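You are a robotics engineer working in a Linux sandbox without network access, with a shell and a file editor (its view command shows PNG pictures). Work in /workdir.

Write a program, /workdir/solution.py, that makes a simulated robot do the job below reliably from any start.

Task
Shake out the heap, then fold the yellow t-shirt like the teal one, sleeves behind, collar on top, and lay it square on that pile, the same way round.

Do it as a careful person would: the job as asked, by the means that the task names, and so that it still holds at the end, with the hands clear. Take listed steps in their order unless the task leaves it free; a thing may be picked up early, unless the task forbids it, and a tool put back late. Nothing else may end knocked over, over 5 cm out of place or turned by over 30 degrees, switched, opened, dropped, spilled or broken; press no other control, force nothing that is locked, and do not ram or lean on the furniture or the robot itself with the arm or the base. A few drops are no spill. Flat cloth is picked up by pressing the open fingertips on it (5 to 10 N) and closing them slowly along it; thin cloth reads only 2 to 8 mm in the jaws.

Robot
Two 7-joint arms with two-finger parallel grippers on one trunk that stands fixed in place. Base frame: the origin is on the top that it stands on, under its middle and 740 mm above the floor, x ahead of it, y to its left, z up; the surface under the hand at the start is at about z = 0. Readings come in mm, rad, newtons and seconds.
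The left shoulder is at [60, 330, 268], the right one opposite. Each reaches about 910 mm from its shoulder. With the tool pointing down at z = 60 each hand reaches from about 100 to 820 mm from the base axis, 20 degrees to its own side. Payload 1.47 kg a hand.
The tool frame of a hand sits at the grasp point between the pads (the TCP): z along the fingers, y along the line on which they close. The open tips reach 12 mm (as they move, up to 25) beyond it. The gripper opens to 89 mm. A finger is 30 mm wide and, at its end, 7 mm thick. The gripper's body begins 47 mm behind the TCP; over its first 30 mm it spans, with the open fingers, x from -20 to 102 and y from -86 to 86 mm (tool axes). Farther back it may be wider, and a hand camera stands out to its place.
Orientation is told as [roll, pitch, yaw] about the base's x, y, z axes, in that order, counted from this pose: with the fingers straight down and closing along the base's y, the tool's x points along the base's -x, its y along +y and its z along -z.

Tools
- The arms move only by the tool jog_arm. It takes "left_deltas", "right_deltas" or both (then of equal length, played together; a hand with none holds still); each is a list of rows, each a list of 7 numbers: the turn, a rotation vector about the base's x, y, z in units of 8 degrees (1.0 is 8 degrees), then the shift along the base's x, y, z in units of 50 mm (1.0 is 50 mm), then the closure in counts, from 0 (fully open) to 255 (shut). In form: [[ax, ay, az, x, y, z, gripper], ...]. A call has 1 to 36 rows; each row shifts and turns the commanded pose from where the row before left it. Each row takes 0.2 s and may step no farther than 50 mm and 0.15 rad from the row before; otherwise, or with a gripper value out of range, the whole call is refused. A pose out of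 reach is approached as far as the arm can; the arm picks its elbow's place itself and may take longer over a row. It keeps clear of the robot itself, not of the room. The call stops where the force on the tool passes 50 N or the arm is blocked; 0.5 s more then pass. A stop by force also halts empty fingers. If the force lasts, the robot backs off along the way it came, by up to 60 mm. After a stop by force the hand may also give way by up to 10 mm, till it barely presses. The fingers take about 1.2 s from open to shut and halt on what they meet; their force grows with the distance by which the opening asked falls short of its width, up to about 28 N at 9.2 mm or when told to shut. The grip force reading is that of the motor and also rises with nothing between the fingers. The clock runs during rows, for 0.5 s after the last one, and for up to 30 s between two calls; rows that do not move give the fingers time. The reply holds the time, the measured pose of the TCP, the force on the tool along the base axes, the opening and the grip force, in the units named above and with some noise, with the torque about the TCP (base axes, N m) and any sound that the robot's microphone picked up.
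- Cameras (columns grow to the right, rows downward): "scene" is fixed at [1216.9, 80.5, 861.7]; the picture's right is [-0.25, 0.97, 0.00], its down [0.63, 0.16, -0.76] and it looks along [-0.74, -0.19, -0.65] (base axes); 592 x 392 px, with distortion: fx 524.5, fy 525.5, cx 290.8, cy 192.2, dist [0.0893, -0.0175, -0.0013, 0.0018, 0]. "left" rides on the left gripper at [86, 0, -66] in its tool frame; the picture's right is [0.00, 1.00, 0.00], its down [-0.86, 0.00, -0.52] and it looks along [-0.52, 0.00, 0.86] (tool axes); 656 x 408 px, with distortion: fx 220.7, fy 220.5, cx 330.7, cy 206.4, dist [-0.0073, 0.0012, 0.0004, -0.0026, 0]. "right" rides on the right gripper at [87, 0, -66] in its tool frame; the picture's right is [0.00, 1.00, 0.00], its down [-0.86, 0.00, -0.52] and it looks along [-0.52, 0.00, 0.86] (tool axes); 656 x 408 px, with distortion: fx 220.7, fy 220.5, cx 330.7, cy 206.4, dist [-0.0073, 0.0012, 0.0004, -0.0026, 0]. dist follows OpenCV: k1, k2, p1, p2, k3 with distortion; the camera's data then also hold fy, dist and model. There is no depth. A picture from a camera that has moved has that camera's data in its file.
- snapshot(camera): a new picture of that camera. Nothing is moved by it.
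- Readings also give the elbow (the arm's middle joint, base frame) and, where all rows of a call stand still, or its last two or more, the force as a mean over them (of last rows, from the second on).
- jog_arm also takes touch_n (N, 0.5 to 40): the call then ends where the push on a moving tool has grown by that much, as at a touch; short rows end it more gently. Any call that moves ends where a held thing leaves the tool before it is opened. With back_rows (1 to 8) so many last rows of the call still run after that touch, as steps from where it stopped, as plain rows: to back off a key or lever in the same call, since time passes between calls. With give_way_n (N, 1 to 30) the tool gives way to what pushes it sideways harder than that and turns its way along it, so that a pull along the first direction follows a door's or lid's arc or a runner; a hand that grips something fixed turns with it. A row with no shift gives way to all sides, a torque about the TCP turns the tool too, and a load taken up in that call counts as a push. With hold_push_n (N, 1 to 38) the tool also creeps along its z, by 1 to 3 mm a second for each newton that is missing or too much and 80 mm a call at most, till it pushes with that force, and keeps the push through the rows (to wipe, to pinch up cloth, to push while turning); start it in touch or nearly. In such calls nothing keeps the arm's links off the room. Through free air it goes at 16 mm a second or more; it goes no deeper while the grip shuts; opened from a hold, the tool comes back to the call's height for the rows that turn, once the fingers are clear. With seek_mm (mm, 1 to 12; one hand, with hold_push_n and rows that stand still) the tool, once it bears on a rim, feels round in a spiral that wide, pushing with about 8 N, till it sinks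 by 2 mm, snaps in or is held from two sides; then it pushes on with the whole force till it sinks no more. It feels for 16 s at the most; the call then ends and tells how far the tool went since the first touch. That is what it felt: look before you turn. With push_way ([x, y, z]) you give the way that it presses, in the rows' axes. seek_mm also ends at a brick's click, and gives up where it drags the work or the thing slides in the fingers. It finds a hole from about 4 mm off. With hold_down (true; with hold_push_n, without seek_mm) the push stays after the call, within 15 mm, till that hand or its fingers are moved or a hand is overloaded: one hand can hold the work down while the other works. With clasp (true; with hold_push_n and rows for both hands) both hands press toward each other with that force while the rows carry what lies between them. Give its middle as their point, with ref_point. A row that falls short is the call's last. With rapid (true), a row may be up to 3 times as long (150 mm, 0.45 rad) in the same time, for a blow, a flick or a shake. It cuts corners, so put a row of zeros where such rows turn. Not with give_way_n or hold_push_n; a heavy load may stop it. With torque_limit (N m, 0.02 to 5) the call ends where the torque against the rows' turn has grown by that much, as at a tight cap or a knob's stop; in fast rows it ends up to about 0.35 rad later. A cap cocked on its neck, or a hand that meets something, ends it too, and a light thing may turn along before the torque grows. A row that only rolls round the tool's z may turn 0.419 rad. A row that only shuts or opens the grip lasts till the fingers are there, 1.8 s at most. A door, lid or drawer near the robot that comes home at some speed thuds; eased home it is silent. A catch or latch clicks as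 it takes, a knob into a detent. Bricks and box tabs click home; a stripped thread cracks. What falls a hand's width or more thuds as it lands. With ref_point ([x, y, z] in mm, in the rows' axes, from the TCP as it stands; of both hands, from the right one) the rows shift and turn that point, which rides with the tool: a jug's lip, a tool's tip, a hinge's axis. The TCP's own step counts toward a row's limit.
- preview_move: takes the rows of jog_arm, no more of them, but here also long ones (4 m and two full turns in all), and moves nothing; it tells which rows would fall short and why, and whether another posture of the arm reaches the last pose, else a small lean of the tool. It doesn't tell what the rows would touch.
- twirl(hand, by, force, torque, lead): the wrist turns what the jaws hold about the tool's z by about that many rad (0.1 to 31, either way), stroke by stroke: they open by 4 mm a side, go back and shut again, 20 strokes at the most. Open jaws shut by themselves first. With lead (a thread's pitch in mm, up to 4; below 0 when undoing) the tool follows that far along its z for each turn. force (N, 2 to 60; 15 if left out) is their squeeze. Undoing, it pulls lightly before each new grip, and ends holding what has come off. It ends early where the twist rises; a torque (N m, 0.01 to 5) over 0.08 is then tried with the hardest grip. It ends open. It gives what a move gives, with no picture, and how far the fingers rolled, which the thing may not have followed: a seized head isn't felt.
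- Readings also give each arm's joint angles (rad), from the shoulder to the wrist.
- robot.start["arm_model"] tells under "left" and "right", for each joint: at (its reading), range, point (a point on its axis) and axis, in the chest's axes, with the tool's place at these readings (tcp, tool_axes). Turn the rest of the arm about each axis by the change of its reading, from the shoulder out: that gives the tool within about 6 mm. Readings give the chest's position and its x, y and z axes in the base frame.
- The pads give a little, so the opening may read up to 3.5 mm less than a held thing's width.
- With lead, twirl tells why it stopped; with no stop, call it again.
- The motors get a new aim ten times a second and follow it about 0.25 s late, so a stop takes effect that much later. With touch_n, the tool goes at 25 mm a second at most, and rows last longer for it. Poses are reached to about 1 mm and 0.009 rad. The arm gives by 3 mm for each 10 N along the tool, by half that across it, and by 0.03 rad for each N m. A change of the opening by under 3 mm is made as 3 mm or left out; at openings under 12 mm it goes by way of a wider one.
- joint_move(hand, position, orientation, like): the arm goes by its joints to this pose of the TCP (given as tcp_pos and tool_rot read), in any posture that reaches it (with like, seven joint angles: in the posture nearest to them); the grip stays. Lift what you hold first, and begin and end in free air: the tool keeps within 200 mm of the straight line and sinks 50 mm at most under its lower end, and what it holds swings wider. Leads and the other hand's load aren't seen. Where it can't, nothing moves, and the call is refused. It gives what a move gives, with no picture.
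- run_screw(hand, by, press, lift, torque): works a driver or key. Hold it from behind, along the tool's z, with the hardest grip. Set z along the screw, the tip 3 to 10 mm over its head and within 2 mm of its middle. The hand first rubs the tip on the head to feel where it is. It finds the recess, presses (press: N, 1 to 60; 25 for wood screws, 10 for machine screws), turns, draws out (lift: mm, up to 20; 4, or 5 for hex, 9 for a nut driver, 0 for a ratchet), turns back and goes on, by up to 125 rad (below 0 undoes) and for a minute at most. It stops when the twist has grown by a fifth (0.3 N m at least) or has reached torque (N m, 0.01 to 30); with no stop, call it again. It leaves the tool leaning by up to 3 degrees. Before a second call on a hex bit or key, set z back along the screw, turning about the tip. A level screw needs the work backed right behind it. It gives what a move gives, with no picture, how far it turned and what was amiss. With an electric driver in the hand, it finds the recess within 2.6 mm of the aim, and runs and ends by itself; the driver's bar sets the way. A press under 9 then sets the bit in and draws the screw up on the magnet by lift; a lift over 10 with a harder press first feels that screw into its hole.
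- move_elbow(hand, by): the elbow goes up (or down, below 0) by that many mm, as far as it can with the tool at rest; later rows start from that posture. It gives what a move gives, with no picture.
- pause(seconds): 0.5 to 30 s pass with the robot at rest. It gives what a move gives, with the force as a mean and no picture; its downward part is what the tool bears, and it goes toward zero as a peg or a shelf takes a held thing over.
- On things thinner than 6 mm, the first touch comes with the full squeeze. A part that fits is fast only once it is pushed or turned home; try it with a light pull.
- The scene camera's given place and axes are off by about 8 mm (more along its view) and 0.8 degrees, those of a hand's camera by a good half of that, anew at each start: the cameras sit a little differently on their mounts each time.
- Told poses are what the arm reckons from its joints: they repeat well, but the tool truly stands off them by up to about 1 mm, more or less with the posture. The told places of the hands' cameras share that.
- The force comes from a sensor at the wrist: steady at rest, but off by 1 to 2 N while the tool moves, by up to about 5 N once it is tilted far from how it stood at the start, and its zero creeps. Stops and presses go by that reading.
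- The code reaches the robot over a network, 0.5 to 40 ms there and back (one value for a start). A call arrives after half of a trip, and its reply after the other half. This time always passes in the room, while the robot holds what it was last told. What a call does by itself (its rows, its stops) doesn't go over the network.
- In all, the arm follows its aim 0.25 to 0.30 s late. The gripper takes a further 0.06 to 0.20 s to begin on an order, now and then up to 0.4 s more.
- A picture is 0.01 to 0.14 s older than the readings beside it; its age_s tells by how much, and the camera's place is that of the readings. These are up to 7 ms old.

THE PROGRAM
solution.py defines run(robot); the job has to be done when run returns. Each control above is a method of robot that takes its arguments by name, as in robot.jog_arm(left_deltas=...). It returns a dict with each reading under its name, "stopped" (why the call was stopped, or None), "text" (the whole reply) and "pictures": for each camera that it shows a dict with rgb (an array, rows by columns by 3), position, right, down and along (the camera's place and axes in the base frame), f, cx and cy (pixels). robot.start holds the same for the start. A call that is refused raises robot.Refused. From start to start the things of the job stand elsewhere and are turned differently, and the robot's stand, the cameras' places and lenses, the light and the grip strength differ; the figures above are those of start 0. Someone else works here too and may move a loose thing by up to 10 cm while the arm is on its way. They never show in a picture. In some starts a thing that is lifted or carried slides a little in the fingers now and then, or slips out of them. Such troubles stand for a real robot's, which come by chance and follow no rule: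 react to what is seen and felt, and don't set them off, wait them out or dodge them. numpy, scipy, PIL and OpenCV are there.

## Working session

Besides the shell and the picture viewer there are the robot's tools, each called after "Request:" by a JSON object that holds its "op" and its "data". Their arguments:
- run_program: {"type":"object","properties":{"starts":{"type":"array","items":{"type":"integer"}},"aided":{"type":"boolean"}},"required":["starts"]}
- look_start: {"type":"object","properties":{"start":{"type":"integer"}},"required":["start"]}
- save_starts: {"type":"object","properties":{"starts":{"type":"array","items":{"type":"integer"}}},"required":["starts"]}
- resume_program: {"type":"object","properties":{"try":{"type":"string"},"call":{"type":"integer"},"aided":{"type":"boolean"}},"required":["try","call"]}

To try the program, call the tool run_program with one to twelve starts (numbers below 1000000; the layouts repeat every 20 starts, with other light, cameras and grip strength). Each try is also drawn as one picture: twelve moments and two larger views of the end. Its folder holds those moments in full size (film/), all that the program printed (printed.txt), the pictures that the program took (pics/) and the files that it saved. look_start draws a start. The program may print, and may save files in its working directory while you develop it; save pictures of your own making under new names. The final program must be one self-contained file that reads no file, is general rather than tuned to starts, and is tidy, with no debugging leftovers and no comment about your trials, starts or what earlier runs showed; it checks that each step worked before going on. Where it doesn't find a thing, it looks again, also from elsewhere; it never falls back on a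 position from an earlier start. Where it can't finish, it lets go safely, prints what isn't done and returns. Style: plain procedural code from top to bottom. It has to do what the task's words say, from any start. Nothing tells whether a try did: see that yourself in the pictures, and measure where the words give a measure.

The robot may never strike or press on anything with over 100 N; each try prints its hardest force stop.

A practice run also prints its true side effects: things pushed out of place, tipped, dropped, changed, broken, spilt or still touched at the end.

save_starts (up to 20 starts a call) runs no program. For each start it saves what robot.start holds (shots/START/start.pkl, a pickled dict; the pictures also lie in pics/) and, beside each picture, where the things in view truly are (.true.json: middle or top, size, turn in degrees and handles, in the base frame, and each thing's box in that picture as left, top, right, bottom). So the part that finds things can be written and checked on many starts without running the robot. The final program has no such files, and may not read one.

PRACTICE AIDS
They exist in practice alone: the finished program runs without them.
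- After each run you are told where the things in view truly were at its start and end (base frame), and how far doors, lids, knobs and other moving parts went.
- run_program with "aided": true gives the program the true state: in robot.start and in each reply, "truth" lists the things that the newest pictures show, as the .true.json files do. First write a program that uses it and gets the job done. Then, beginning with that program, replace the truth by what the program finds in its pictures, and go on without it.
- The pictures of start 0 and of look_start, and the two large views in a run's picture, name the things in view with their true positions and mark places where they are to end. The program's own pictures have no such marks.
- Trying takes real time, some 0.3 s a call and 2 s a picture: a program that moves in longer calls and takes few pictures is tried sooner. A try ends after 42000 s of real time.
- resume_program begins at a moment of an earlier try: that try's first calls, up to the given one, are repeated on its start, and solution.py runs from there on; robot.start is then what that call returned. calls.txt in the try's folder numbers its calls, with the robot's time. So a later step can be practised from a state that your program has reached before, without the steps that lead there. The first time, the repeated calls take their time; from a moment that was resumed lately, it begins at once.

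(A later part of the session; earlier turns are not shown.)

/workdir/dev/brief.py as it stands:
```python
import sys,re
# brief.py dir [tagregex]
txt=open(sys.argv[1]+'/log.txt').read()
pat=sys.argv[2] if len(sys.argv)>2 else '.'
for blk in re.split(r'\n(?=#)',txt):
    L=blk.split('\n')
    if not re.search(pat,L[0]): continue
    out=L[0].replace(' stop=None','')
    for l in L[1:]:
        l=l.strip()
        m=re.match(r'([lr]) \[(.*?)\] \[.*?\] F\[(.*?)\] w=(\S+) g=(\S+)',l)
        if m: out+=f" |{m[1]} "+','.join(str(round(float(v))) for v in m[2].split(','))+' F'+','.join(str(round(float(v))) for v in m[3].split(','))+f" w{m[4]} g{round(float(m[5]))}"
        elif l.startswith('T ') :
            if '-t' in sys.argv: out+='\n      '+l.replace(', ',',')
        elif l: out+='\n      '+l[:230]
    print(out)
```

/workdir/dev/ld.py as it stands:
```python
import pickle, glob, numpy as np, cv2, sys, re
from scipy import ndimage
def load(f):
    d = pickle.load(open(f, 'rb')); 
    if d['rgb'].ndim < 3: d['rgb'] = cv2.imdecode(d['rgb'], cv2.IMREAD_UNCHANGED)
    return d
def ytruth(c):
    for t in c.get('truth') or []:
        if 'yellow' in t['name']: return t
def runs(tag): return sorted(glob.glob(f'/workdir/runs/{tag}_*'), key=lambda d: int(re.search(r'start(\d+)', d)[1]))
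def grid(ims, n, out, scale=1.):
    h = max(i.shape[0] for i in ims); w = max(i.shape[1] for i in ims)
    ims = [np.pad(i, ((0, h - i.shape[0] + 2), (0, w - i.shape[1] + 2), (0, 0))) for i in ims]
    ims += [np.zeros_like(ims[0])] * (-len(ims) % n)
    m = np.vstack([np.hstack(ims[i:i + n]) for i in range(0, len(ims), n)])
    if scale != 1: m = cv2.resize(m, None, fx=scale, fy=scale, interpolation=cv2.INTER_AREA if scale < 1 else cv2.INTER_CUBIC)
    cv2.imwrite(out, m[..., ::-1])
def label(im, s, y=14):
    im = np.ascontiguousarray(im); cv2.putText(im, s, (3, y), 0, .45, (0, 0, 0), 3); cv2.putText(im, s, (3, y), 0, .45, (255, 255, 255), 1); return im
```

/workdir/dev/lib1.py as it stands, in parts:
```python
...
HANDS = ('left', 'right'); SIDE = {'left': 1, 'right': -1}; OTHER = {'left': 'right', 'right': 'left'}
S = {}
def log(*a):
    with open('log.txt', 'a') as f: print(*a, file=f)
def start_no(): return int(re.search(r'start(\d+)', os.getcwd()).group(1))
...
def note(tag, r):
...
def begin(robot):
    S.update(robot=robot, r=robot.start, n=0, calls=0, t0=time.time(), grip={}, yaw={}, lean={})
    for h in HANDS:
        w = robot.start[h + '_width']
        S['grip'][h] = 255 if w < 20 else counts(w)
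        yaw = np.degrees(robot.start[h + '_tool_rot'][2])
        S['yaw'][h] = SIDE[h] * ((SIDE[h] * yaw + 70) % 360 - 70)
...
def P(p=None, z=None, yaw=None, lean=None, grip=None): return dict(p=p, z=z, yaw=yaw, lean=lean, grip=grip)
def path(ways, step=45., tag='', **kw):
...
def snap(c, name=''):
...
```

```bash
cd /workdir; cat > dev/e3.py <<'EOF'
def go(ways, tag):
    r = path([{h: P(p=v[:3], yaw=v[3], lean=v[4:], grip=140) for h, v in w.items()} for w in ways], tag=tag, step=100, rapid=True)
    log('    elbows', r['left_elbow'], r['right_elbow'])
def home(): go([{h: [290, 170 * SIDE[h], 400, S['yaw'][h], 0, 0] for h in HANDS}], 'home')
def run(robot):
    begin(robot); no = start_no()
    for h in HANDS:
        S['r'] = r = robot.joint_move(hand=h, position=[290, 130 * SIDE[h], 450], orientation=[0, 0, 0], like=[.72, -.3, 0, 1.75, 0, 1.65, -2.42]); note('home', r)
    if no < 4:
        ya, yb = ((0, 0), (180, -180), (0, -180), (180, 0))[no]
        go([{'left': [620, 187, 200, ya, 0, 0], 'right': [290, -130, 300, yb, 0, 0]}, {'right': [290, 0, 40, yb, 0, 0], 'left': [620, 187, 45, ya, 0, 0]}], 'prep')
        for y in (150, 200, 240, 270, 300): go([{'right': [290, y, 40, yb, 0, 0]}], f'in {y}')
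        snap('scene')
        go([{'right': [290, 200, 110, yb, 0, 0]}, {'right': [290, 124, 140, yb, 0, 10]}, {'right': [290, -22, 40, yb, 0, 35]}], 'over')
    elif no < 6:
        ya, yb = ((180, -180), (180, 0))[no - 4]
        go([{'left': [290, 270, 130, ya, 0, 0], 'right': [620, 187, 200, yb, 10, 10]}, {'left': [290, 270, 40, ya, 0, 0], 'right': [620, 187, 45, yb, 10, 10]}], 'prep')
        go([{'right': [620, 124, 150, yb, 0, 10], 'left': [290, 124, 140, ya, 0, 10]}], 'mid')
        go([{'right': [620, 61, 150, yb, 0, 20], 'left': [290, -22, 40, ya, 0, 0]}], 'end')
        go([{'left': [290, -22, 40, ya, 0, 20]}], 'lean')
        snap('scene')
    else:
        ya, le = ((90, 0), (90, 15), (270, 0), (270, 12))[no - 6]
        go([{h: [330, 200 * SIDE[h], 200, ya * SIDE[h], 0, -le * SIDE[h]] for h in HANDS}], 'prep')
        for y in (130, 110, 95, 80, 70, 60, 50): go([{h: [330, y * SIDE[h], 40, ya * SIDE[h], 0, -le * SIDE[h]] for h in HANDS}], f'in {y}')
        snap('scene'); snap('left')
EOF
cat dev/lib1.py dev/vis0.py dev/e3.py > solution.py
```

```text
(no output)
```

Request:
{"op": "run_program", "data": {"starts": [0,1,4,6,7,8,9], "aided": true}}

```text
start 0: the program ran to its end; ended at 13 s after 10 calls; force stops 0; side effects: none; picture: runs/006_start0/film.png
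truly, at the start (base frame, mm): small yellow t-shirt middle [550.0, 3.0, 35.0], its own corners (two of the hem, then the upper outer ends) [[557.0, 47.0, 1.0], [577.0, -3.0, 2.0], [559.0, -113.0, 1.0], [492.0, 43.0, 1.0]], the middle of its top edge [549.0, -27.0, 56.0], 18% lying open; folded small teal t-shirt middle [440.0, -355.0, 31.0], turned 68.0 degrees; folded small red t-shirt middle [431.0, -360.0, 10.0], turned 65.0 degrees; blue shorts middle [578.0, 359.0, 9.0], its own corners (two of the hem, then the upper outer ends) [[516.0, 541.0, 5.0], [501.0, 521.0, 13.0], [423.0, 408.0, 2.0], [424.0, 418.0, 14.0]], the middle of its top edge [420.0, 228.0, 17.0], 33% lying open
truly, at the end (base frame, mm): small yellow t-shirt middle [550.0, 3.0, 35.0], its own corners (two of the hem, then the upper outer ends) [[557.0, 47.0, 1.0], [577.0, -3.0, 2.0], [559.0, -113.0, 1.0], [492.0, 43.0, 1.0]], the middle of its top edge [549.0, -27.0, 56.0], 18% lying open; blue shorts middle [578.0, 359.0, 9.0], its own corners (two of the hem, then the upper outer ends) [[516.0, 541.0, 5.0], [501.0, 521.0, 13.0], [423.0, 408.0, 2.0], [424.0, 418.0, 14.0]], the middle of its top edge [420.0, 228.0, 17.0], 33% lying open; folded small teal t-shirt middle [440.0, -355.0, 31.0], turned 68.0 degrees; folded small red t-shirt middle [431.0, -360.0, 10.0], turned 65.0 degrees

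start 1: the program ran to its end; ended at 14 s after 10 calls; force stops 0; side effects: none; picture: runs/006_start1/film.png
truly, at the start (base frame, mm): small yellow t-shirt middle [550.0, 3.0, 35.0], its own corners (two of the hem, then the upper outer ends) [[557.0, 47.0, 1.0], [577.0, -3.0, 2.0], [559.0, -113.0, 1.0], [492.0, 43.0, 1.0]], the middle of its top edge [549.0, -27.0, 56.0], 18% lying open; folded small teal t-shirt middle [450.0, -332.0, 31.0], turned 106.0 degrees; folded small red t-shirt middle [440.0, -344.0, 10.0], turned 103.0 degrees; blue shorts middle [578.0, 359.0, 9.0], its own corners (two of the hem, then the upper outer ends) [[516.0, 541.0, 5.0], [501.0, 521.0, 13.0], [423.0, 408.0, 2.0], [424.0, 418.0, 14.0]], the middle of its top edge [420.0, 228.0, 17.0], 33% lying open
truly, at the end (base frame, mm): small yellow t-shirt middle [550.0, 3.0, 35.0], its own corners (two of the hem, then the upper outer ends) [[557.0, 47.0, 1.0], [577.0, -3.0, 2.0], [559.0, -113.0, 1.0], [492.0, 43.0, 1.0]], the middle of its top edge [549.0, -27.0, 56.0], 18% lying open; blue shorts middle [578.0, 359.0, 9.0], its own corners (two of the hem, then the upper outer ends) [[516.0, 541.0, 5.0], [501.0, 521.0, 13.0], [423.0, 408.0, 2.0], [424.0, 418.0, 14.0]], the middle of its top edge [420.0, 228.0, 17.0], 33% lying open; folded small teal t-shirt middle [450.0, -332.0, 31.0], turned 106.0 degrees; folded small red t-shirt middle [440.0, -344.0, 10.0], turned 103.0 degrees

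start 4: the program ran to its end; ended at 16 s after 7 calls; force stops 0; side effects: none; picture: runs/006_start4/film.png
truly, at the start (base frame, mm): small yellow t-shirt middle [553.0, -1.0, 32.0], its own corners (two of the hem, then the upper outer ends) [[474.0, -5.0, 1.0], [546.0, 4.0, 1.0], [602.0, -99.0, 1.0], [498.0, 76.0, 1.0]], the middle of its top edge [637.0, -23.0, 5.0], 21% lying open; folded small teal t-shirt middle [575.0, -336.0, 31.0], turned 99.0 degrees; folded small red t-shirt middle [564.0, -348.0, 10.0], turned 97.0 degrees
truly, at the end (base frame, mm): small yellow t-shirt middle [553.0, -1.0, 32.0], its own corners (two of the hem, then the upper outer ends) [[474.0, -5.0, 1.0], [546.0, 4.0, 1.0], [602.0, -99.0, 1.0], [498.0, 76.0, 1.0]], the middle of its top edge [637.0, -23.0, 5.0], 21% lying open; blue shorts middle [578.0, 359.0, 9.0], its own corners (two of the hem, then the upper outer ends) [[516.0, 541.0, 5.0], [501.0, 522.0, 13.0], [423.0, 408.0, 2.0], [424.0, 418.0, 14.0]], the middle of its top edge [420.0, 228.0, 17.0], 33% lying open; folded small teal t-shirt middle [575.0, -336.0, 31.0], turned 99.0 degrees; folded small red t-shirt middle [564.0, -348.0, 10.0], turned 97.0 degrees

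start 6: the program ran to its end; ended at 16 s after 12 calls; force stops 4, the hardest at 68 N; side effects: none; picture: runs/006_start6/film.png
truly, at the start (base frame, mm): small yellow t-shirt middle [547.0, -19.0, 32.0], its own corners (two of the hem, then the upper outer ends) [[626.0, -15.0, 1.0], [554.0, -24.0, 1.0], [498.0, 79.0, 1.0], [602.0, -96.0, 1.0]], the middle of its top edge [463.0, 3.0, 5.0], 21% lying open; folded small teal t-shirt middle [540.0, -458.0, 31.0], turned 85.0 degrees; folded small red t-shirt middle [530.0, -456.0, 10.0], turned 82.0 degrees; blue shorts middle [578.0, 359.0, 9.0], its own corners (two of the hem, then the upper outer ends) [[516.0, 541.0, 5.0], [501.0, 521.0, 13.0], [423.0, 408.0, 2.0], [424.0, 418.0, 14.0]], the middle of its top edge [420.0, 228.0, 17.0], 33% lying open
truly, at the end (base frame, mm): small yellow t-shirt middle [547.0, -19.0, 32.0], its own corners (two of the hem, then the upper outer ends) [[626.0, -15.0, 1.0], [554.0, -24.0, 1.0], [498.0, 79.0, 1.0], [602.0, -96.0, 1.0]], the middle of its top edge [463.0, 3.0, 5.0], 21% lying open; blue shorts middle [578.0, 359.0, 9.0], its own corners (two of the hem, then the upper outer ends) [[516.0, 541.0, 5.0], [501.0, 521.0, 13.0], [423.0, 408.0, 2.0], [424.0, 418.0, 14.0]], the middle of its top edge [420.0, 228.0, 17.0], 33% lying open; folded small teal t-shirt middle [540.0, -458.0, 31.0], turned 85.0 degrees

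start 7: the program ran to its end; ended at 16 s after 12 calls; force stops 2, the hardest at 73 N; side effects: none; picture: runs/006_start7/film.png
truly, at the start (base frame, mm): small yellow t-shirt middle [547.0, -19.0, 32.0], its own corners (two of the hem, then the upper outer ends) [[626.0, -15.0, 1.0], [554.0, -24.0, 1.0], [498.0, 79.0, 1.0], [602.0, -96.0, 1.0]], the middle of its top edge [463.0, 3.0, 5.0], 21% lying open; folded small teal t-shirt middle [612.0, -438.0, 31.0], turned 97.0 degrees; folded small red t-shirt middle [600.0, -447.0, 10.0], turned 94.0 degrees
truly, at the end (base frame, mm): small yellow t-shirt middle [547.0, -19.0, 32.0], its own corners (two of the hem, then the upper outer ends) [[626.0, -15.0, 1.0], [554.0, -24.0, 1.0], [498.0, 79.0, 1.0], [602.0, -96.0, 1.0]], the middle of its top edge [463.0, 3.0, 5.0], 21% lying open; blue shorts middle [578.0, 359.0, 9.0], its own corners (two of the hem, then the upper outer ends) [[516.0, 541.0, 5.0], [501.0, 522.0, 13.0], [423.0, 408.0, 2.0], [424.0, 418.0, 14.0]], the middle of its top edge [420.0, 228.0, 17.0], 33% lying open

start 8: the program ran to its end; ended at 12 s after 12 calls; force stops 0; side effects: none; picture: runs/006_start8/film.png
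truly, at the start (base frame, mm): small yellow t-shirt middle [553.0, -1.0, 32.0], its own corners (two of the hem, then the upper outer ends) [[474.0, -6.0, 1.0], [546.0, 3.0, 1.0], [602.0, -99.0, 1.0], [498.0, 76.0, 1.0]], the middle of its top edge [637.0, -23.0, 5.0], 21% lying open; folded small teal t-shirt middle [549.0, -434.0, 31.0], turned 113.0 degrees; folded small red t-shirt middle [542.0, -442.0, 10.0], turned 110.0 degrees
truly, at the end (base frame, mm): small yellow t-shirt middle [553.0, -1.0, 32.0], its own corners (two of the hem, then the upper outer ends) [[474.0, -6.0, 1.0], [546.0, 3.0, 1.0], [602.0, -99.0, 1.0], [498.0, 76.0, 1.0]], the middle of its top edge [637.0, -23.0, 5.0], 21% lying open; blue shorts middle [578.0, 359.0, 9.0], its own corners (two of the hem, then the upper outer ends) [[516.0, 541.0, 5.0], [501.0, 521.0, 13.0], [423.0, 408.0, 2.0], [424.0, 418.0, 14.0]], the middle of its top edge [420.0, 228.0, 17.0], 33% lying open; folded small teal t-shirt middle [549.0, -434.0, 31.0], turned 113.0 degrees; folded small red t-shirt middle [542.0, -442.0, 10.0], turned 110.0 degrees

start 9: the program ran to its end; ended at 12 s after 12 calls; force stops 0; side effects: none; picture: runs/006_start9/film.png
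truly, at the start (base frame, mm): small yellow t-shirt middle [550.0, 3.0, 35.0], its own corners (two of the hem, then the upper outer ends) [[557.0, 47.0, 1.0], [577.0, -3.0, 2.0], [559.0, -113.0, 1.0], [492.0, 43.0, 1.0]], the middle of its top edge [549.0, -27.0, 56.0], 18% lying open; folded small teal t-shirt middle [514.0, -408.0, 31.0], turned 63.0 degrees; folded small red t-shirt middle [505.0, -412.0, 10.0], turned 61.0 degrees; blue shorts middle [578.0, 359.0, 9.0], its own corners (two of the hem, then the upper outer ends) [[516.0, 541.0, 5.0], [501.0, 521.0, 13.0], [423.0, 408.0, 2.0], [424.0, 418.0, 14.0]], the middle of its top edge [420.0, 228.0, 17.0], 33% lying open
truly, at the end (base frame, mm): small yellow t-shirt middle [550.0, 3.0, 35.0], its own corners (two of the hem, then the upper outer ends) [[557.0, 47.0, 1.0], [577.0, -3.0, 2.0], [559.0, -113.0, 1.0], [492.0, 43.0, 1.0]], the middle of its top edge [549.0, -27.0, 56.0], 18% lying open; blue shorts middle [578.0, 359.0, 9.0], its own corners (two of the hem, then the upper outer ends) [[516.0, 541.0, 5.0], [501.0, 521.0, 13.0], [423.0, 408.0, 2.0], [424.0, 418.0, 14.0]], the middle of its top edge [420.0, 228.0, 17.0], 33% lying open; folded small teal t-shirt middle [514.0, -408.0, 31.0], turned 63.0 degrees; folded small red t-shirt middle [505.0, -412.0, 10.0], turned 61.0 degrees
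```

```bash
cd /workdir; for s in 0 1 4 6 7 8 9; do echo == $s; python3 dev/brief.py runs/006_start$s 'in |over|mid|end|lean|prep' | sed 's/ F[-0-9,]* w[0-9.]* g[0-9]*//g; s/t=[0-9.]* real=[0-9]*//' | grep -v 'SHORT\|elbows' | cut -c1-200; done; grep -A4 'in 270' runs/006_start0/log.txt | grep elbows
```

```text
== 0
#3 [prep]  |l 619,186,45 |r 290,-1,39
#4 [in 150]  |l 619,186,45 |r 289,151,40
#5 [in 200]  |l 619,186,45 |r 290,199,40
#6 [in 240]  |l 619,185,45 |r 291,240,40
#7 [in 270]  |l 619,185,45 |r 290,270,40
#8 [in 300]  |l 619,185,45 |r 290,300,40
#10 [over]  |l 619,185,45 |r 289,-21,40
== 1
#3 [prep]  |l 621,187,46 |r 290,-1,40
#4 [in 150]  |l 619,187,46 |r 290,150,41
#5 [in 200]  |l 620,187,46 |r 291,199,40
#6 [in 240]  |l 620,187,46 |r 289,241,40
#7 [in 270]  |l 620,187,46 |r 289,270,40
#8 [in 300]  |l 620,187,46 |r 290,301,40
#10 [over]  |l 620,187,46 |r 291,-23,40
== 4
#3 [prep]  |l 290,270,41 |r 620,188,46
#4 [mid]  |l 290,124,140 |r 620,124,149
#5 [end]  |l 290,-22,40 |r 620,60,150
#6 [lean]  |l 290,-22,40 |r 619,60,150
== 6
#3 [prep]  |l 330,200,201 |r 330,-200,200
#4 [in 130]  |l 329,130,39 |r 330,-130,40
#5 [in 110]  |l 331,110,40 |r 330,-110,40
#6 [in 95]  |l 330,105,38 |r 330,-104,37
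#7 [in 80]  stop=stopped in row 1 (left hand): the force on the tool passed its limit at 67 N (the readings are from after the stop) (hand on the other arm); the commanded pose is now the measured one
      TEXT stops so far: 1, the hardest at 67 N
      TEXT stopped in row 1 (left hand): the force on the tool passed its limit at 67 N (the readings are from after the stop) (hand on the other arm); the commanded pose is now the measured one
#8 [in 70]  stop=stopped in row 1 (left hand): the force on the tool passed its limit at 61 N (the readings are from after the stop) (hand on the other arm); the commanded pose is now the measured one
      TEXT stops so far: 2, the hardest at 67 N
      TEXT stopped in row 1 (left hand): the force on the tool passed its limit at 61 N (the readings are from after the stop) (hand on the other arm); the commanded pose is now the measured one
#9 [in 60]  stop=stopped in row 1 (right hand): the force on the tool passed its limit at 65 N (the readings are from after the stop) (hand on the other arm); the commanded pose is now the measured on
      TEXT stops so far: 3, the hardest at 67 N
      TEXT stopped in row 1 (right hand): the force on the tool passed its limit at 65 N (the readings are from after the stop) (hand on the other arm); the commanded pose is now the measured one
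#10 [in 50]  stop=stopped in row 1 (right hand): the force on the tool passed its limit at 68 N (the readings are from after the stop) (hand on the other arm); the commanded pose is now the measured o
      TEXT stops so far: 4, the hardest at 68 N
      TEXT stopped in row 1 (right hand): the force on the tool passed its limit at 68 N (the readings are from after the stop) (hand on the other arm); the commanded pose is now the measured one
== 7
#3 [prep]  |l 331,200,200 |r 330,-200,200
#4 [in 130]  |l 330,129,40 |r 330,-129,40
#5 [in 110]  |l 330,110,40 |r 330,-110,40
#6 [in 95]  |l 330,95,41 |r 330,-94,40
#7 [in 80]  |l 329,82,39 |r 330,-81,40
#8 [in 70]  |l 330,78,42 |r 330,-78,42
#9 [in 60]  stop=stopped in row 1 (right hand): the force on the tool passed its limit at 60 N (the readings are from after the stop) (hand on the other arm); the commanded pose is now the measured on
      TEXT stops so far: 1, the hardest at 60 N
      TEXT stopped in row 1 (right hand): the force on the tool passed its limit at 60 N (the readings are from after the stop) (hand on the other arm); the commanded pose is now the measured one
#10 [in 50]  stop=stopped in row 1 (right hand): the force on the tool passed its limit at 73 N (the readings are from after the stop) (hand on the other arm); the commanded pose is now the measured o
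      TEXT stops so far: 2, the hardest at 73 N
      TEXT stopped in row 1 (right hand): the force on the tool passed its limit at 73 N (the readings are from after the stop) (hand on the other arm); the commanded pose is now the measured one
== 8
#3 [prep]  |l 330,200,199 |r 330,-202,199
#4 [in 130]  |l 329,129,41 |r 331,-130,41
#5 [in 110]  |l 330,110,40 |r 330,-110,40
#6 [in 95]  |l 330,95,40 |r 330,-95,40
#7 [in 80]  |l 330,80,40 |r 330,-81,40
#8 [in 70]  |l 331,70,40 |r 330,-69,40
#9 [in 60]  |l 330,60,40 |r 329,-60,40
#10 [in 50]  |l 329,54,38 |r 330,-54,39
== 9
#3 [prep]  |l 331,200,199 |r 329,-200,199
#4 [in 130]  |l 329,130,40 |r 330,-130,40
#5 [in 110]  |l 331,109,40 |r 329,-110,40
#6 [in 95]  |l 330,95,40 |r 331,-95,40
#7 [in 80]  |l 330,80,39 |r 330,-81,40
#8 [in 70]  |l 330,70,41 |r 330,-70,40
#9 [in 60]  |l 330,61,39 |r 330,-59,40
#10 [in 50]  |l 331,50,40 |r 330,-50,40
    elbows [252.9, 251.2, 480.0] [156.0, -103.1, 435.1]
```

```bash
cd /workdir; cat > dev/a_head.py <<'EOF'
"""Shakes out the yellow t-shirt, folds it like the teal one and lays it on that pile.

Lengths are in mm and angles in degrees, in the base frame.
"""
import cv2
import numpy as np
from scipy import ndimage, optimize
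from scipy.spatial.transform import Rotation

HANDS = ("left", "right")
SIDE = {"left": 1, "right": -1}
OTHER = {"left": "right", "right": "left"}
SHUT = 0.0
OPEN = 89.0
FINGER = 24.0  # from the TCP to the shut fingertips

# The flat shirt: u runs from the hem to the collar, v across it.
HALF_OUTLINE = np.array([(0, 157), (262, 157), (243, 203), (338, 250), (400, 140), (430, 55), (415, 0)], float)
OUTLINE = np.vstack([HALF_OUTLINE, HALF_OUTLINE[-2::-1] * (1, -1)])
LENGTH = HALF_OUTLINE[:, 0].max()
HALF_WIDTH = HALF_OUTLINE[0, 1]

# The map of the table top into which all pictures are drawn.
CELL = 2.0
MAP_X, MAP_Y = np.meshgrid(np.arange(70, 790, CELL), np.arange(-610, 610, CELL), indexing="ij")
MAP = np.stack([MAP_X, MAP_Y], -1)

now = {"robot": None, "reply": None, "pose": {}, "jaws": {}}


class Trouble(Exception):
    """A step did not work; the caller lets go and looks again."""


# ---------------------------------------------------------------- plane geometry

def unit(v):
    return np.asarray(v, float) / max(np.linalg.norm(v), 1e-9)


def angle_of(v):
    return float(np.degrees(np.arctan2(v[1], v[0])))


def toward(angle):
    return np.array([np.cos(np.radians(angle)), np.sin(np.radians(angle))])


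def wrap(angle):
    return (angle + 180) % 360 - 180


def axes(frame):
    """The u and v axes of a frame (x, y, angle), as rows."""
    return np.array([toward(frame[2]), toward(frame[2] + 90)])


def to_table(frame, uv):
    return np.asarray(uv, float) @ axes(frame) + frame[:2]


def to_frame(frame, xy):
    return (np.asarray(xy, float) - frame[:2]) @ axes(frame).T


EOF
cat > dev/b_vision.py <<'EOF'
# ---------------------------------------------------------------- seeing

def project(cam, points):
    d = np.asarray(points, float) - cam["position"]
    depth = np.maximum(d @ cam["along"], 1e-3)
    x, y = d @ cam["right"] / depth, d @ cam["down"] / depth
    k1, k2, p1, p2, k3 = cam["dist"]
    r2 = np.minimum(x * x + y * y, 9.0)
    k = 1 + r2 * (k1 + r2 * (k2 + r2 * k3))
    u = x * k + 2 * p1 * x * y + p2 * (r2 + 2 * x * x)
    v = y * k + p1 * (r2 + 2 * y * y) + 2 * p2 * x * y
    return np.stack([cam["f"] * u + cam["cx"], cam["fy"] * v + cam["cy"]], -1)


def top_view(cams, z):
    """The pictures drawn on the map for things at height z, and where the map is seen at all."""
    points = np.dstack([MAP, np.full_like(MAP_X, z)])
    total, weights = np.zeros(points.shape, np.float32), np.zeros(MAP_X.shape, np.float32)
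    for cam in cams:
        rgb = np.asarray(cam["rgb"]).astype(np.float32)
        soft = cv2.blur(rgb, (5, 5))
        fingers = (soft.max(2) < 85) & (np.ptp(soft, axis=2) < 0.2 * soft.max(2) + 4)
        fingers[:int(cam["cy"])] = False
        clear = ~ndimage.binary_dilation(ndimage.binary_opening(fingers, iterations=2), iterations=5)
        uv = project(cam, points).astype(np.float32)
        weight = cv2.remap(clear.astype(np.float32), uv[..., 0], uv[..., 1], cv2.INTER_NEAREST)
        weight *= (300 / np.linalg.norm(points - cam["position"], axis=2)) ** 12
        total += weight[..., None] * cv2.remap(rgb, uv[..., 0], uv[..., 1], cv2.INTER_LINEAR,
                                               borderMode=cv2.BORDER_REPLICATE)
        weights += weight
    return total / np.maximum(weights, 1e-20)[..., None], weights > 0


def largest(mask):
    labels, count = ndimage.label(mask)
    return labels == 1 + np.argmax(np.bincount(labels.ravel())[1:]) if count else mask


def area(mask):
    return mask.sum() * CELL ** 2


def see_shirt(cams, z=5.0):
    """The yellow shirt's outline on the map, and its white print."""
    rgb, seen = top_view(cams, z)
    r, g, b = np.moveaxis(cv2.GaussianBlur(rgb, (0, 0), 0.6) + 1, 2, 0)
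    warm = seen & (g / r > 0.62) & (g / r < 1.0) & (g > 25)
    wood = warm & (b / g > 0.62)
    wood_blue = np.median((b / g)[wood]) if wood.sum() > 500 else 0.75
    yellow = largest(ndimage.binary_opening(warm & (b / g < 0.74 * wood_blue), iterations=2))
    mask = ndimage.binary_fill_holes(yellow)
    wood_cool = np.median((b / r)[wood]) if wood.sum() > 500 else 0.65
    white = mask & (b / r > 1.2 * wood_cool) & (g > 0.9 * np.median(g[yellow])) if mask.any() else mask
    return {"mask": mask, "print": white, "seen": seen, "rgb": rgb}


def drawn(polygon):
    """A polygon on the table as a mask on the map."""
    cells = (polygon - MAP[0, 0])[:, ::-1] / CELL
    return cv2.fillPoly(np.zeros(MAP_X.shape, np.uint8), [np.round(cells * 16).astype(np.int32)], 1, shift=4) > 0


def overlap(a, b):
    return (a & b).sum() / max((a | b).sum(), 1)


def fit_outline(mask, outline, angles=range(0, 360, 10)):
    """The frame in which an outline best covers a mask, and their overlap (0 to 1)."""
    middle = MAP[mask].mean(0)
    own_middle = MAP[drawn(outline + (200, 0))].mean(0) - (200, 0)

    def misfit(frame):
        return -overlap(mask, drawn(to_table(frame, outline)))

    guesses = sorted((np.r_[middle - own_middle @ axes((0, 0, a)), a] for a in angles), key=misfit)
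    seeds = [guesses[0]] + [g for g in guesses if abs(wrap(g[2] - guesses[0][2])) > 60][:1]
    fits = [optimize.minimize(misfit, seed, method="Nelder-Mead",
                              options={"initial_simplex": seed + np.vstack([np.zeros(3), np.diag([20, 20, 4])]),
                                       "xatol": 0.5, "fatol": 2e-4}) for seed in seeds]
    best = min(fits, key=lambda fit: fit.fun)
    return best.x, -best.fun


def extreme(mask, direction, near, radius):
    """The point of a mask, within a radius of a place, that lies farthest in a direction."""
    points = MAP[mask]
    points = points[np.linalg.norm(points - near, axis=1) < radius]
    if len(points) < 20:
        raise Trouble("the cloth is not where it was")
    reach = points @ unit(direction)
    return points[reach > reach.max() - 3].mean(0)


def inward_at(mask, tip):
    points = MAP[mask]
    return unit(points[np.linalg.norm(points - tip, axis=1) < 55].mean(0) - tip)


def see_pile(cams, z=40.0):
    """The teal shirt's frame (middle, direction of the collar), its length and its width."""
    rgb, seen = top_view(cams, z)
    r, g, b = np.moveaxis(cv2.GaussianBlur(rgb, (0, 0), 0.6) + 1, 2, 0)
    teal = largest(ndimage.binary_opening(seen & (r < 0.68 * g) & (b < 1.22 * g) & (b > 0.7 * g), iterations=2))
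    mask = ndimage.binary_fill_holes(teal)
    if area(mask) < 25000:
        return None
    return bundle_frame(mask, mask & ~teal)


def bundle_frame(mask, star):
    """Frame, length and width of a folded shirt; its print lies toward the fold, away from the collar."""
    points = MAP[mask]
    _, size, turn = cv2.minAreaRect(points.astype(np.float32))
    turn += 0 if size[0] > size[1] else 90
    if star.any() and (MAP[largest(star)].mean(0) - points.mean(0)) @ toward(turn) > 0:
        turn += 180
    frame = np.r_[points.mean(0), wrap(turn)]
    for _ in range(2):
        uv = to_frame(frame, points)
        stations = np.arange(-70, 71, 10)
        spans = [np.percentile(uv[abs(uv[:, 0] - u) < 5, 1], [0, 100]) for u in stations
                 if (abs(uv[:, 0] - u) < 5).any()]
        if len(spans) == len(stations):
            frame[2] += np.degrees(np.polyfit(stations, np.mean(spans, 1), 1)[0])
    uv = to_frame(frame, points)
    low, high = np.percentile(uv, [0.3, 99.7], axis=0)
    frame[:2] = to_table(frame, (low + high) / 2)
    return {"frame": frame, "length": high[0] - low[0] + 2 * CELL, "width": high[1] - low[1] + CELL, "mask": mask}


EOF
python3 - <<'EOF'
import time, json
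exec(open('dev/ld.py').read()); exec(open('dev/a_head.py').read()); exec(open('dev/b_vision.py').read())
ims=[]
for s in [8,0,1,3,12]:
  for tag in ['diag','flat']:
    cams=[load(f) for f in sorted(glob.glob(f'runs/004_start{s}/*_{tag}_[lr]*.pkl'))]
    t0=time.process_time(); v=see_shirt(cams); t1=time.process_time(); fr,iou=fit_outline(v['mask'],OUTLINE); t2=time.process_time()
    print(s,tag,'area',area(v['mask']),'print',area(v['print']),fr.round(),round(iou,3),ytruth(cams[0])['lies_open'],round(t1-t0,2),round(t2-t1,2))
    o=v['rgb'].astype(np.uint8).copy(); o[v['mask']&~ndimage.binary_erosion(v['mask'])]=(255,0,0)
    cv2.polylines(o,[((to_table(fr,OUTLINE)-MAP[0,0])[:,::-1]/CELL).astype(np.int32)],True,(0,0,255))
    ims.append(o[:300,140:480])
grid(ims,5,'tmp/m0.png')
for i in range(20):
    st=pickle.load(open(f'shots/{i}/start.pkl','rb')); p=see_pile([st['pictures']['right']])
    t=[t for t in json.load(open(f'shots/{i}/pics/000_right.true.json'))['things'] if 'teal' in t['name']][0]
    print(i,(p['frame'][:2]-t['centre'][:2]).round(),round(wrap(p['frame'][2]-t['yaw']-90),1),round(p['length']),round(p['width']),end=' | ')
EOF
```

```text
8 diag area 104648.0 print 0.0 [543.  14. 173.] 0.694 0.7 0.35 0.09
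8 flat area 121000.0 print 1672.0 [116.   4.   3.] 0.812 0.8 0.3 0.06
0 diag area 69516.0 print 0.0 [ 294. -135.   97.] 0.481 0.47 0.25 0.07
0 flat area 53692.0 print 0.0 [369. 195. 207.] 0.454 0.37 0.26 0.07
1 diag area 65820.0 print 0.0 [103. 161. 323.] 0.454 0.46 0.28 0.05
1 flat area 39996.0 print 0.0 [377. 193. 210.] 0.322 0.27 0.28 0.08
3 diag area 68456.0 print 0.0 [365. 118. 215.] 0.549 0.46 0.26 0.07
3 flat area 49440.0 print 0.0 [184. 339. 320.] 0.333 0.34 0.26 0.06
12 diag area 58908.0 print 0.0 [-43. -21.  11.] 0.497 0.4 0.27 0.07
12 flat area 57024.0 print 0.0 [387. 198. 210.] 0.448 0.39 0.26 0.07
0 [-5. -1.] 0.7 210 173 | 1 [ 5. -2.] 1.0 208 173 | 2 [-6.  3.] 1.7 201 166 | 3 [-9.  3.] 6.9 216 176 | 4 [-1. -4.] 1.3 208 172 | 5 [-7. -1.] 1.6 206 172 | 6 [-1.  8.] 1.0 205 170 | 7 [-10.  -2.] 0.4 202 169 | 8 [1. 2.] -0.4 208 179 | 9 [-1. -2.] 1.7 211 174 | 10 [-4.  6.] 0.1 210 178 | 11 [-2.  1.] 0.8 212 176 | 12 [ 4. -1.] 1.0 211 176 | 13 [-9. -5.] 0.5 214 178 | 14 [-7. -1.] 0.3 204 172 | 15 [-4. -5.] -0.0 207 173 | 16 [-3. -1.] 0.5 207 173 | 17 [-9.  6.] -0.1 201 173 | 18 [-7.  6.] 0.8 204 169 | 19 [-13.   2.] 1.3 207 173 | 
```

View /workdir/tmp/m0.png

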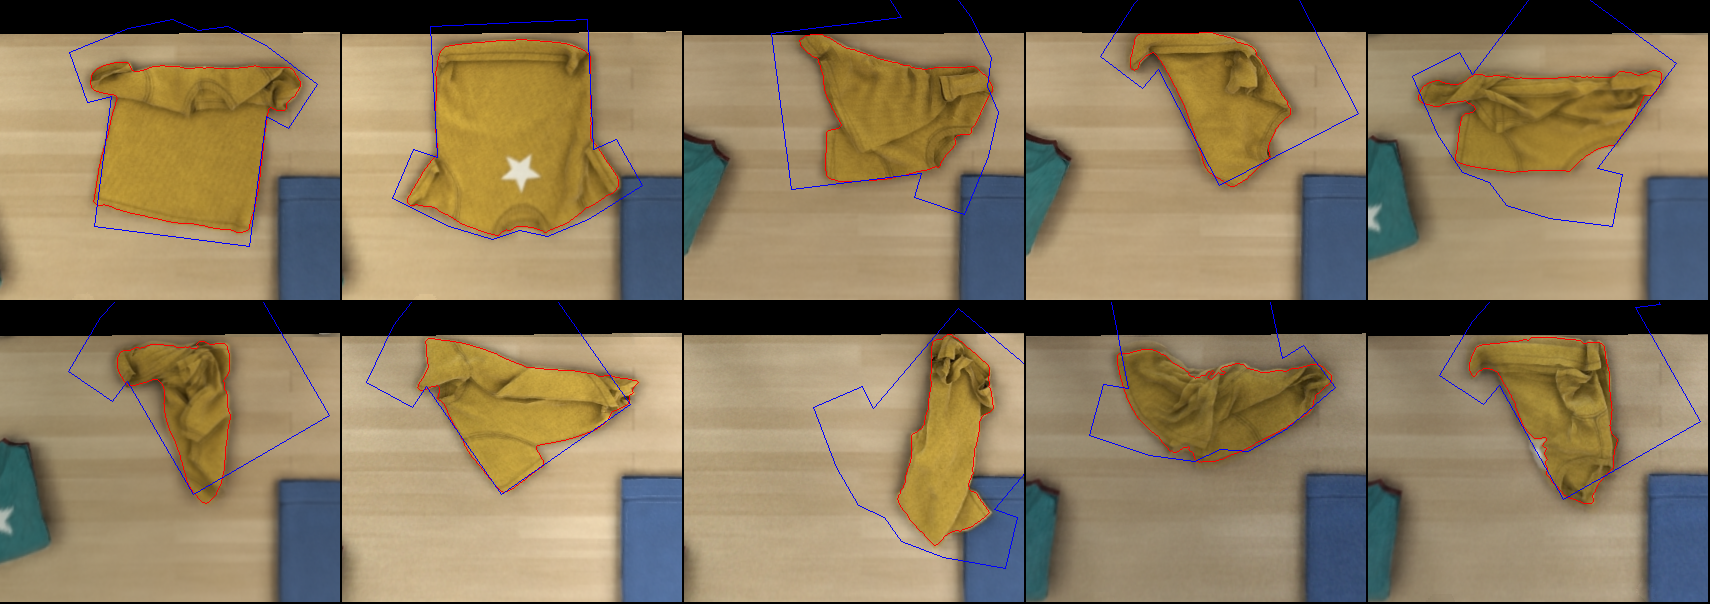

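```bash
cd /workdir; ls; ls dev runs; cat dev/a_head.py; cat dev/b_vision.py
```

```text
dev
pics
runs
shots
solution.py
start0
tmp
dev:
a_head.py
b_vision.py
brief.py
e1.py
e2.py
e3.py
kin.py
ld.py
lib0.py
lib1.py
mock.py
vis0.py

runs:
002_start0
003_start1
003_start12
003_start3
003_start6
004_start0
004_start1
004_start12
004_start13
004_start14
004_start15
004_start2
004_start3
004_start4
004_start6
004_start7
004_start8
005_start2
006_start0
006_start1
006_start4
006_start6
006_start7
006_start8
006_start9
"""Shakes out the yellow t-shirt, folds it like the teal one and lays it on that pile.

Lengths are in mm and angles in degrees, in the base frame.
"""
import cv2
import numpy as np
from scipy import ndimage, optimize
from scipy.spatial.transform import Rotation

HANDS = ("left", "right")
SIDE = {"left": 1, "right": -1}
OTHER = {"left": "right", "right": "left"}
SHUT = 0.0
OPEN = 89.0
FINGER = 24.0  # from the TCP to the shut fingertips

# The flat shirt: u runs from the hem to the collar, v across it.
HALF_OUTLINE = np.array([(0, 157), (262, 157), (243, 203), (338, 250), (400, 140), (430, 55), (415, 0)], float)
OUTLINE = np.vstack([HALF_OUTLINE, HALF_OUTLINE[-2::-1] * (1, -1)])
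LENGTH = HALF_OUTLINE[:, 0].max()
HALF_WIDTH = HALF_OUTLINE[0, 1]

# The map of the table top into which all pictures are drawn.
CELL = 2.0
MAP_X, MAP_Y = np.meshgrid(np.arange(70, 790, CELL), np.arange(-610, 610, CELL), indexing="ij")
MAP = np.stack([MAP_X, MAP_Y], -1)

now = {"robot": None, "reply": None, "pose": {}, "jaws": {}}


class Trouble(Exception):
    """A step did not work; the caller lets go and looks again."""


# ---------------------------------------------------------------- plane geometry

def unit(v):
    return np.asarray(v, float) / max(np.linalg.norm(v), 1e-9)


def angle_of(v):
    return float(np.degrees(np.arctan2(v[1], v[0])))


def toward(angle):
    return np.array([np.cos(np.radians(angle)), np.sin(np.radians(angle))])


def wrap(angle):
    return (angle + 180) % 360 - 180


def axes(frame):
    """The u and v axes of a frame (x, y, angle), as rows."""
    return np.array([toward(frame[2]), toward(frame[2] + 90)])


def to_table(frame, uv):
    return np.asarray(uv, float) @ axes(frame) + frame[:2]


def to_frame(frame, xy):
    return (np.asarray(xy, float) - frame[:2]) @ axes(frame).T


# ---------------------------------------------------------------- seeing

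def project(cam, points):
    d = np.asarray(points, float) - cam["position"]
    depth = np.maximum(d @ cam["along"], 1e-3)
    x, y = d @ cam["right"] / depth, d @ cam["down"] / depth
    k1, k2, p1, p2, k3 = cam["dist"]
    r2 = np.minimum(x * x + y * y, 9.0)
    k = 1 + r2 * (k1 + r2 * (k2 + r2 * k3))
    u = x * k + 2 * p1 * x * y + p2 * (r2 + 2 * x * x)
    v = y * k + p1 * (r2 + 2 * y * y) + 2 * p2 * x * y
    return np.stack([cam["f"] * u + cam["cx"], cam["fy"] * v + cam["cy"]], -1)


def top_view(cams, z):
    """The pictures drawn on the map for things at height z, and where the map is seen at all."""
    points = np.dstack([MAP, np.full_like(MAP_X, z)])
    total, weights = np.zeros(points.shape, np.float32), np.zeros(MAP_X.shape, np.float32)
    for cam in cams:
        rgb = np.asarray(cam["rgb"]).astype(np.float32)
        soft = cv2.blur(rgb, (5, 5))
        fingers = (soft.max(2) < 85) & (np.ptp(soft, axis=2) < 0.2 * soft.max(2) + 4)
        fingers[:int(cam["cy"])] = False
        clear = ~ndimage.binary_dilation(ndimage.binary_opening(fingers, iterations=2), iterations=5)
        uv = project(cam, points).astype(np.float32)
        weight = cv2.remap(clear.astype(np.float32), uv[..., 0], uv[..., 1], cv2.INTER_NEAREST)
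        weight *= (300 / np.linalg.norm(points - cam["position"], axis=2)) ** 12
        total += weight[..., None] * cv2.remap(rgb, uv[..., 0], uv[..., 1], cv2.INTER_LINEAR,
                                               borderMode=cv2.BORDER_REPLICATE)
        weights += weight
    return total / np.maximum(weights, 1e-20)[..., None], weights > 0


def largest(mask):
    labels, count = ndimage.label(mask)
    return labels == 1 + np.argmax(np.bincount(labels.ravel())[1:]) if count else mask


def area(mask):
    return mask.sum() * CELL ** 2


def see_shirt(cams, z=5.0):
    """The yellow shirt's outline on the map, and its white print."""
    rgb, seen = top_view(cams, z)
    r, g, b = np.moveaxis(cv2.GaussianBlur(rgb, (0, 0), 0.6) + 1, 2, 0)
    warm = seen & (g / r > 0.62) & (g / r < 1.0) & (g > 25)
    wood = warm & (b / g > 0.62)
    wood_blue = np.median((b / g)[wood]) if wood.sum() > 500 else 0.75
    yellow = largest(ndimage.binary_opening(warm & (b / g < 0.74 * wood_blue), iterations=2))
    mask = ndimage.binary_fill_holes(yellow)
    wood_cool = np.median((b / r)[wood]) if wood.sum() > 500 else 0.65
    white = mask & (b / r > 1.2 * wood_cool) & (g > 0.9 * np.median(g[yellow])) if mask.any() else mask
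    return {"mask": mask, "print": white, "seen": seen, "rgb": rgb}


def drawn(polygon):
    """A polygon on the table as a mask on the map."""
    cells = (polygon - MAP[0, 0])[:, ::-1] / CELL
    return cv2.fillPoly(np.zeros(MAP_X.shape, np.uint8), [np.round(cells * 16).astype(np.int32)], 1, shift=4) > 0


def overlap(a, b):
    return (a & b).sum() / max((a | b).sum(), 1)


def fit_outline(mask, outline, angles=range(0, 360, 10)):
    """The frame in which an outline best covers a mask, and their overlap (0 to 1)."""
    middle = MAP[mask].mean(0)
    own_middle = MAP[drawn(outline + (200, 0))].mean(0) - (200, 0)

    def misfit(frame):
        return -overlap(mask, drawn(to_table(frame, outline)))

    guesses = sorted((np.r_[middle - own_middle @ axes((0, 0, a)), a] for a in angles), key=misfit)
    seeds = [guesses[0]] + [g for g in guesses if abs(wrap(g[2] - guesses[0][2])) > 60][:1]
    fits = [optimize.minimize(misfit, seed, method="Nelder-Mead",
                              options={"initial_simplex": seed + np.vstack([np.zeros(3), np.diag([20, 20, 4])]),
                                       "xatol": 0.5, "fatol": 2e-4}) for seed in seeds]
    best = min(fits, key=lambda fit: fit.fun)
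    return best.x, -best.fun


def extreme(mask, direction, near, radius):
    """The point of a mask, within a radius of a place, that lies farthest in a direction."""
    points = MAP[mask]
    points = points[np.linalg.norm(points - near, axis=1) < radius]
    if len(points) < 20:
        raise Trouble("the cloth is not where it was")
    reach = points @ unit(direction)
    return points[reach > reach.max() - 3].mean(0)


def inward_at(mask, tip):
    points = MAP[mask]
    return unit(points[np.linalg.norm(points - tip, axis=1) < 55].mean(0) - tip)


def see_pile(cams, z=40.0):
    """The teal shirt's frame (middle, direction of the collar), its length and its width."""
    rgb, seen = top_view(cams, z)
    r, g, b = np.moveaxis(cv2.GaussianBlur(rgb, (0, 0), 0.6) + 1, 2, 0)
    teal = largest(ndimage.binary_opening(seen & (r < 0.68 * g) & (b < 1.22 * g) & (b > 0.7 * g), iterations=2))
    mask = ndimage.binary_fill_holes(teal)
    if area(mask) < 25000:
        return None
    return bundle_frame(mask, mask & ~teal)


def bundle_frame(mask, star):
    """Frame, length and width of a folded shirt; its print lies toward the fold, away from the collar."""
    points = MAP[mask]
    _, size, turn = cv2.minAreaRect(points.astype(np.float32))
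    turn += 0 if size[0] > size[1] else 90
    if star.any() and (MAP[largest(star)].mean(0) - points.mean(0)) @ toward(turn) > 0:
        turn += 180
    frame = np.r_[points.mean(0), wrap(turn)]
    for _ in range(2):
        uv = to_frame(frame, points)
        stations = np.arange(-70, 71, 10)
        spans = [np.percentile(uv[abs(uv[:, 0] - u) < 5, 1], [0, 100]) for u in stations
                 if (abs(uv[:, 0] - u) < 5).any()]
        if len(spans) == len(stations):
            frame[2] += np.degrees(np.polyfit(stations, np.mean(spans, 1), 1)[0])
    uv = to_frame(frame, points)
    low, high = np.percentile(uv, [0.3, 99.7], axis=0)
    frame[:2] = to_table(frame, (low + high) / 2)
    return {"frame": frame, "length": high[0] - low[0] + 2 * CELL, "width": high[1] - low[1] + CELL, "mask": mask}
```

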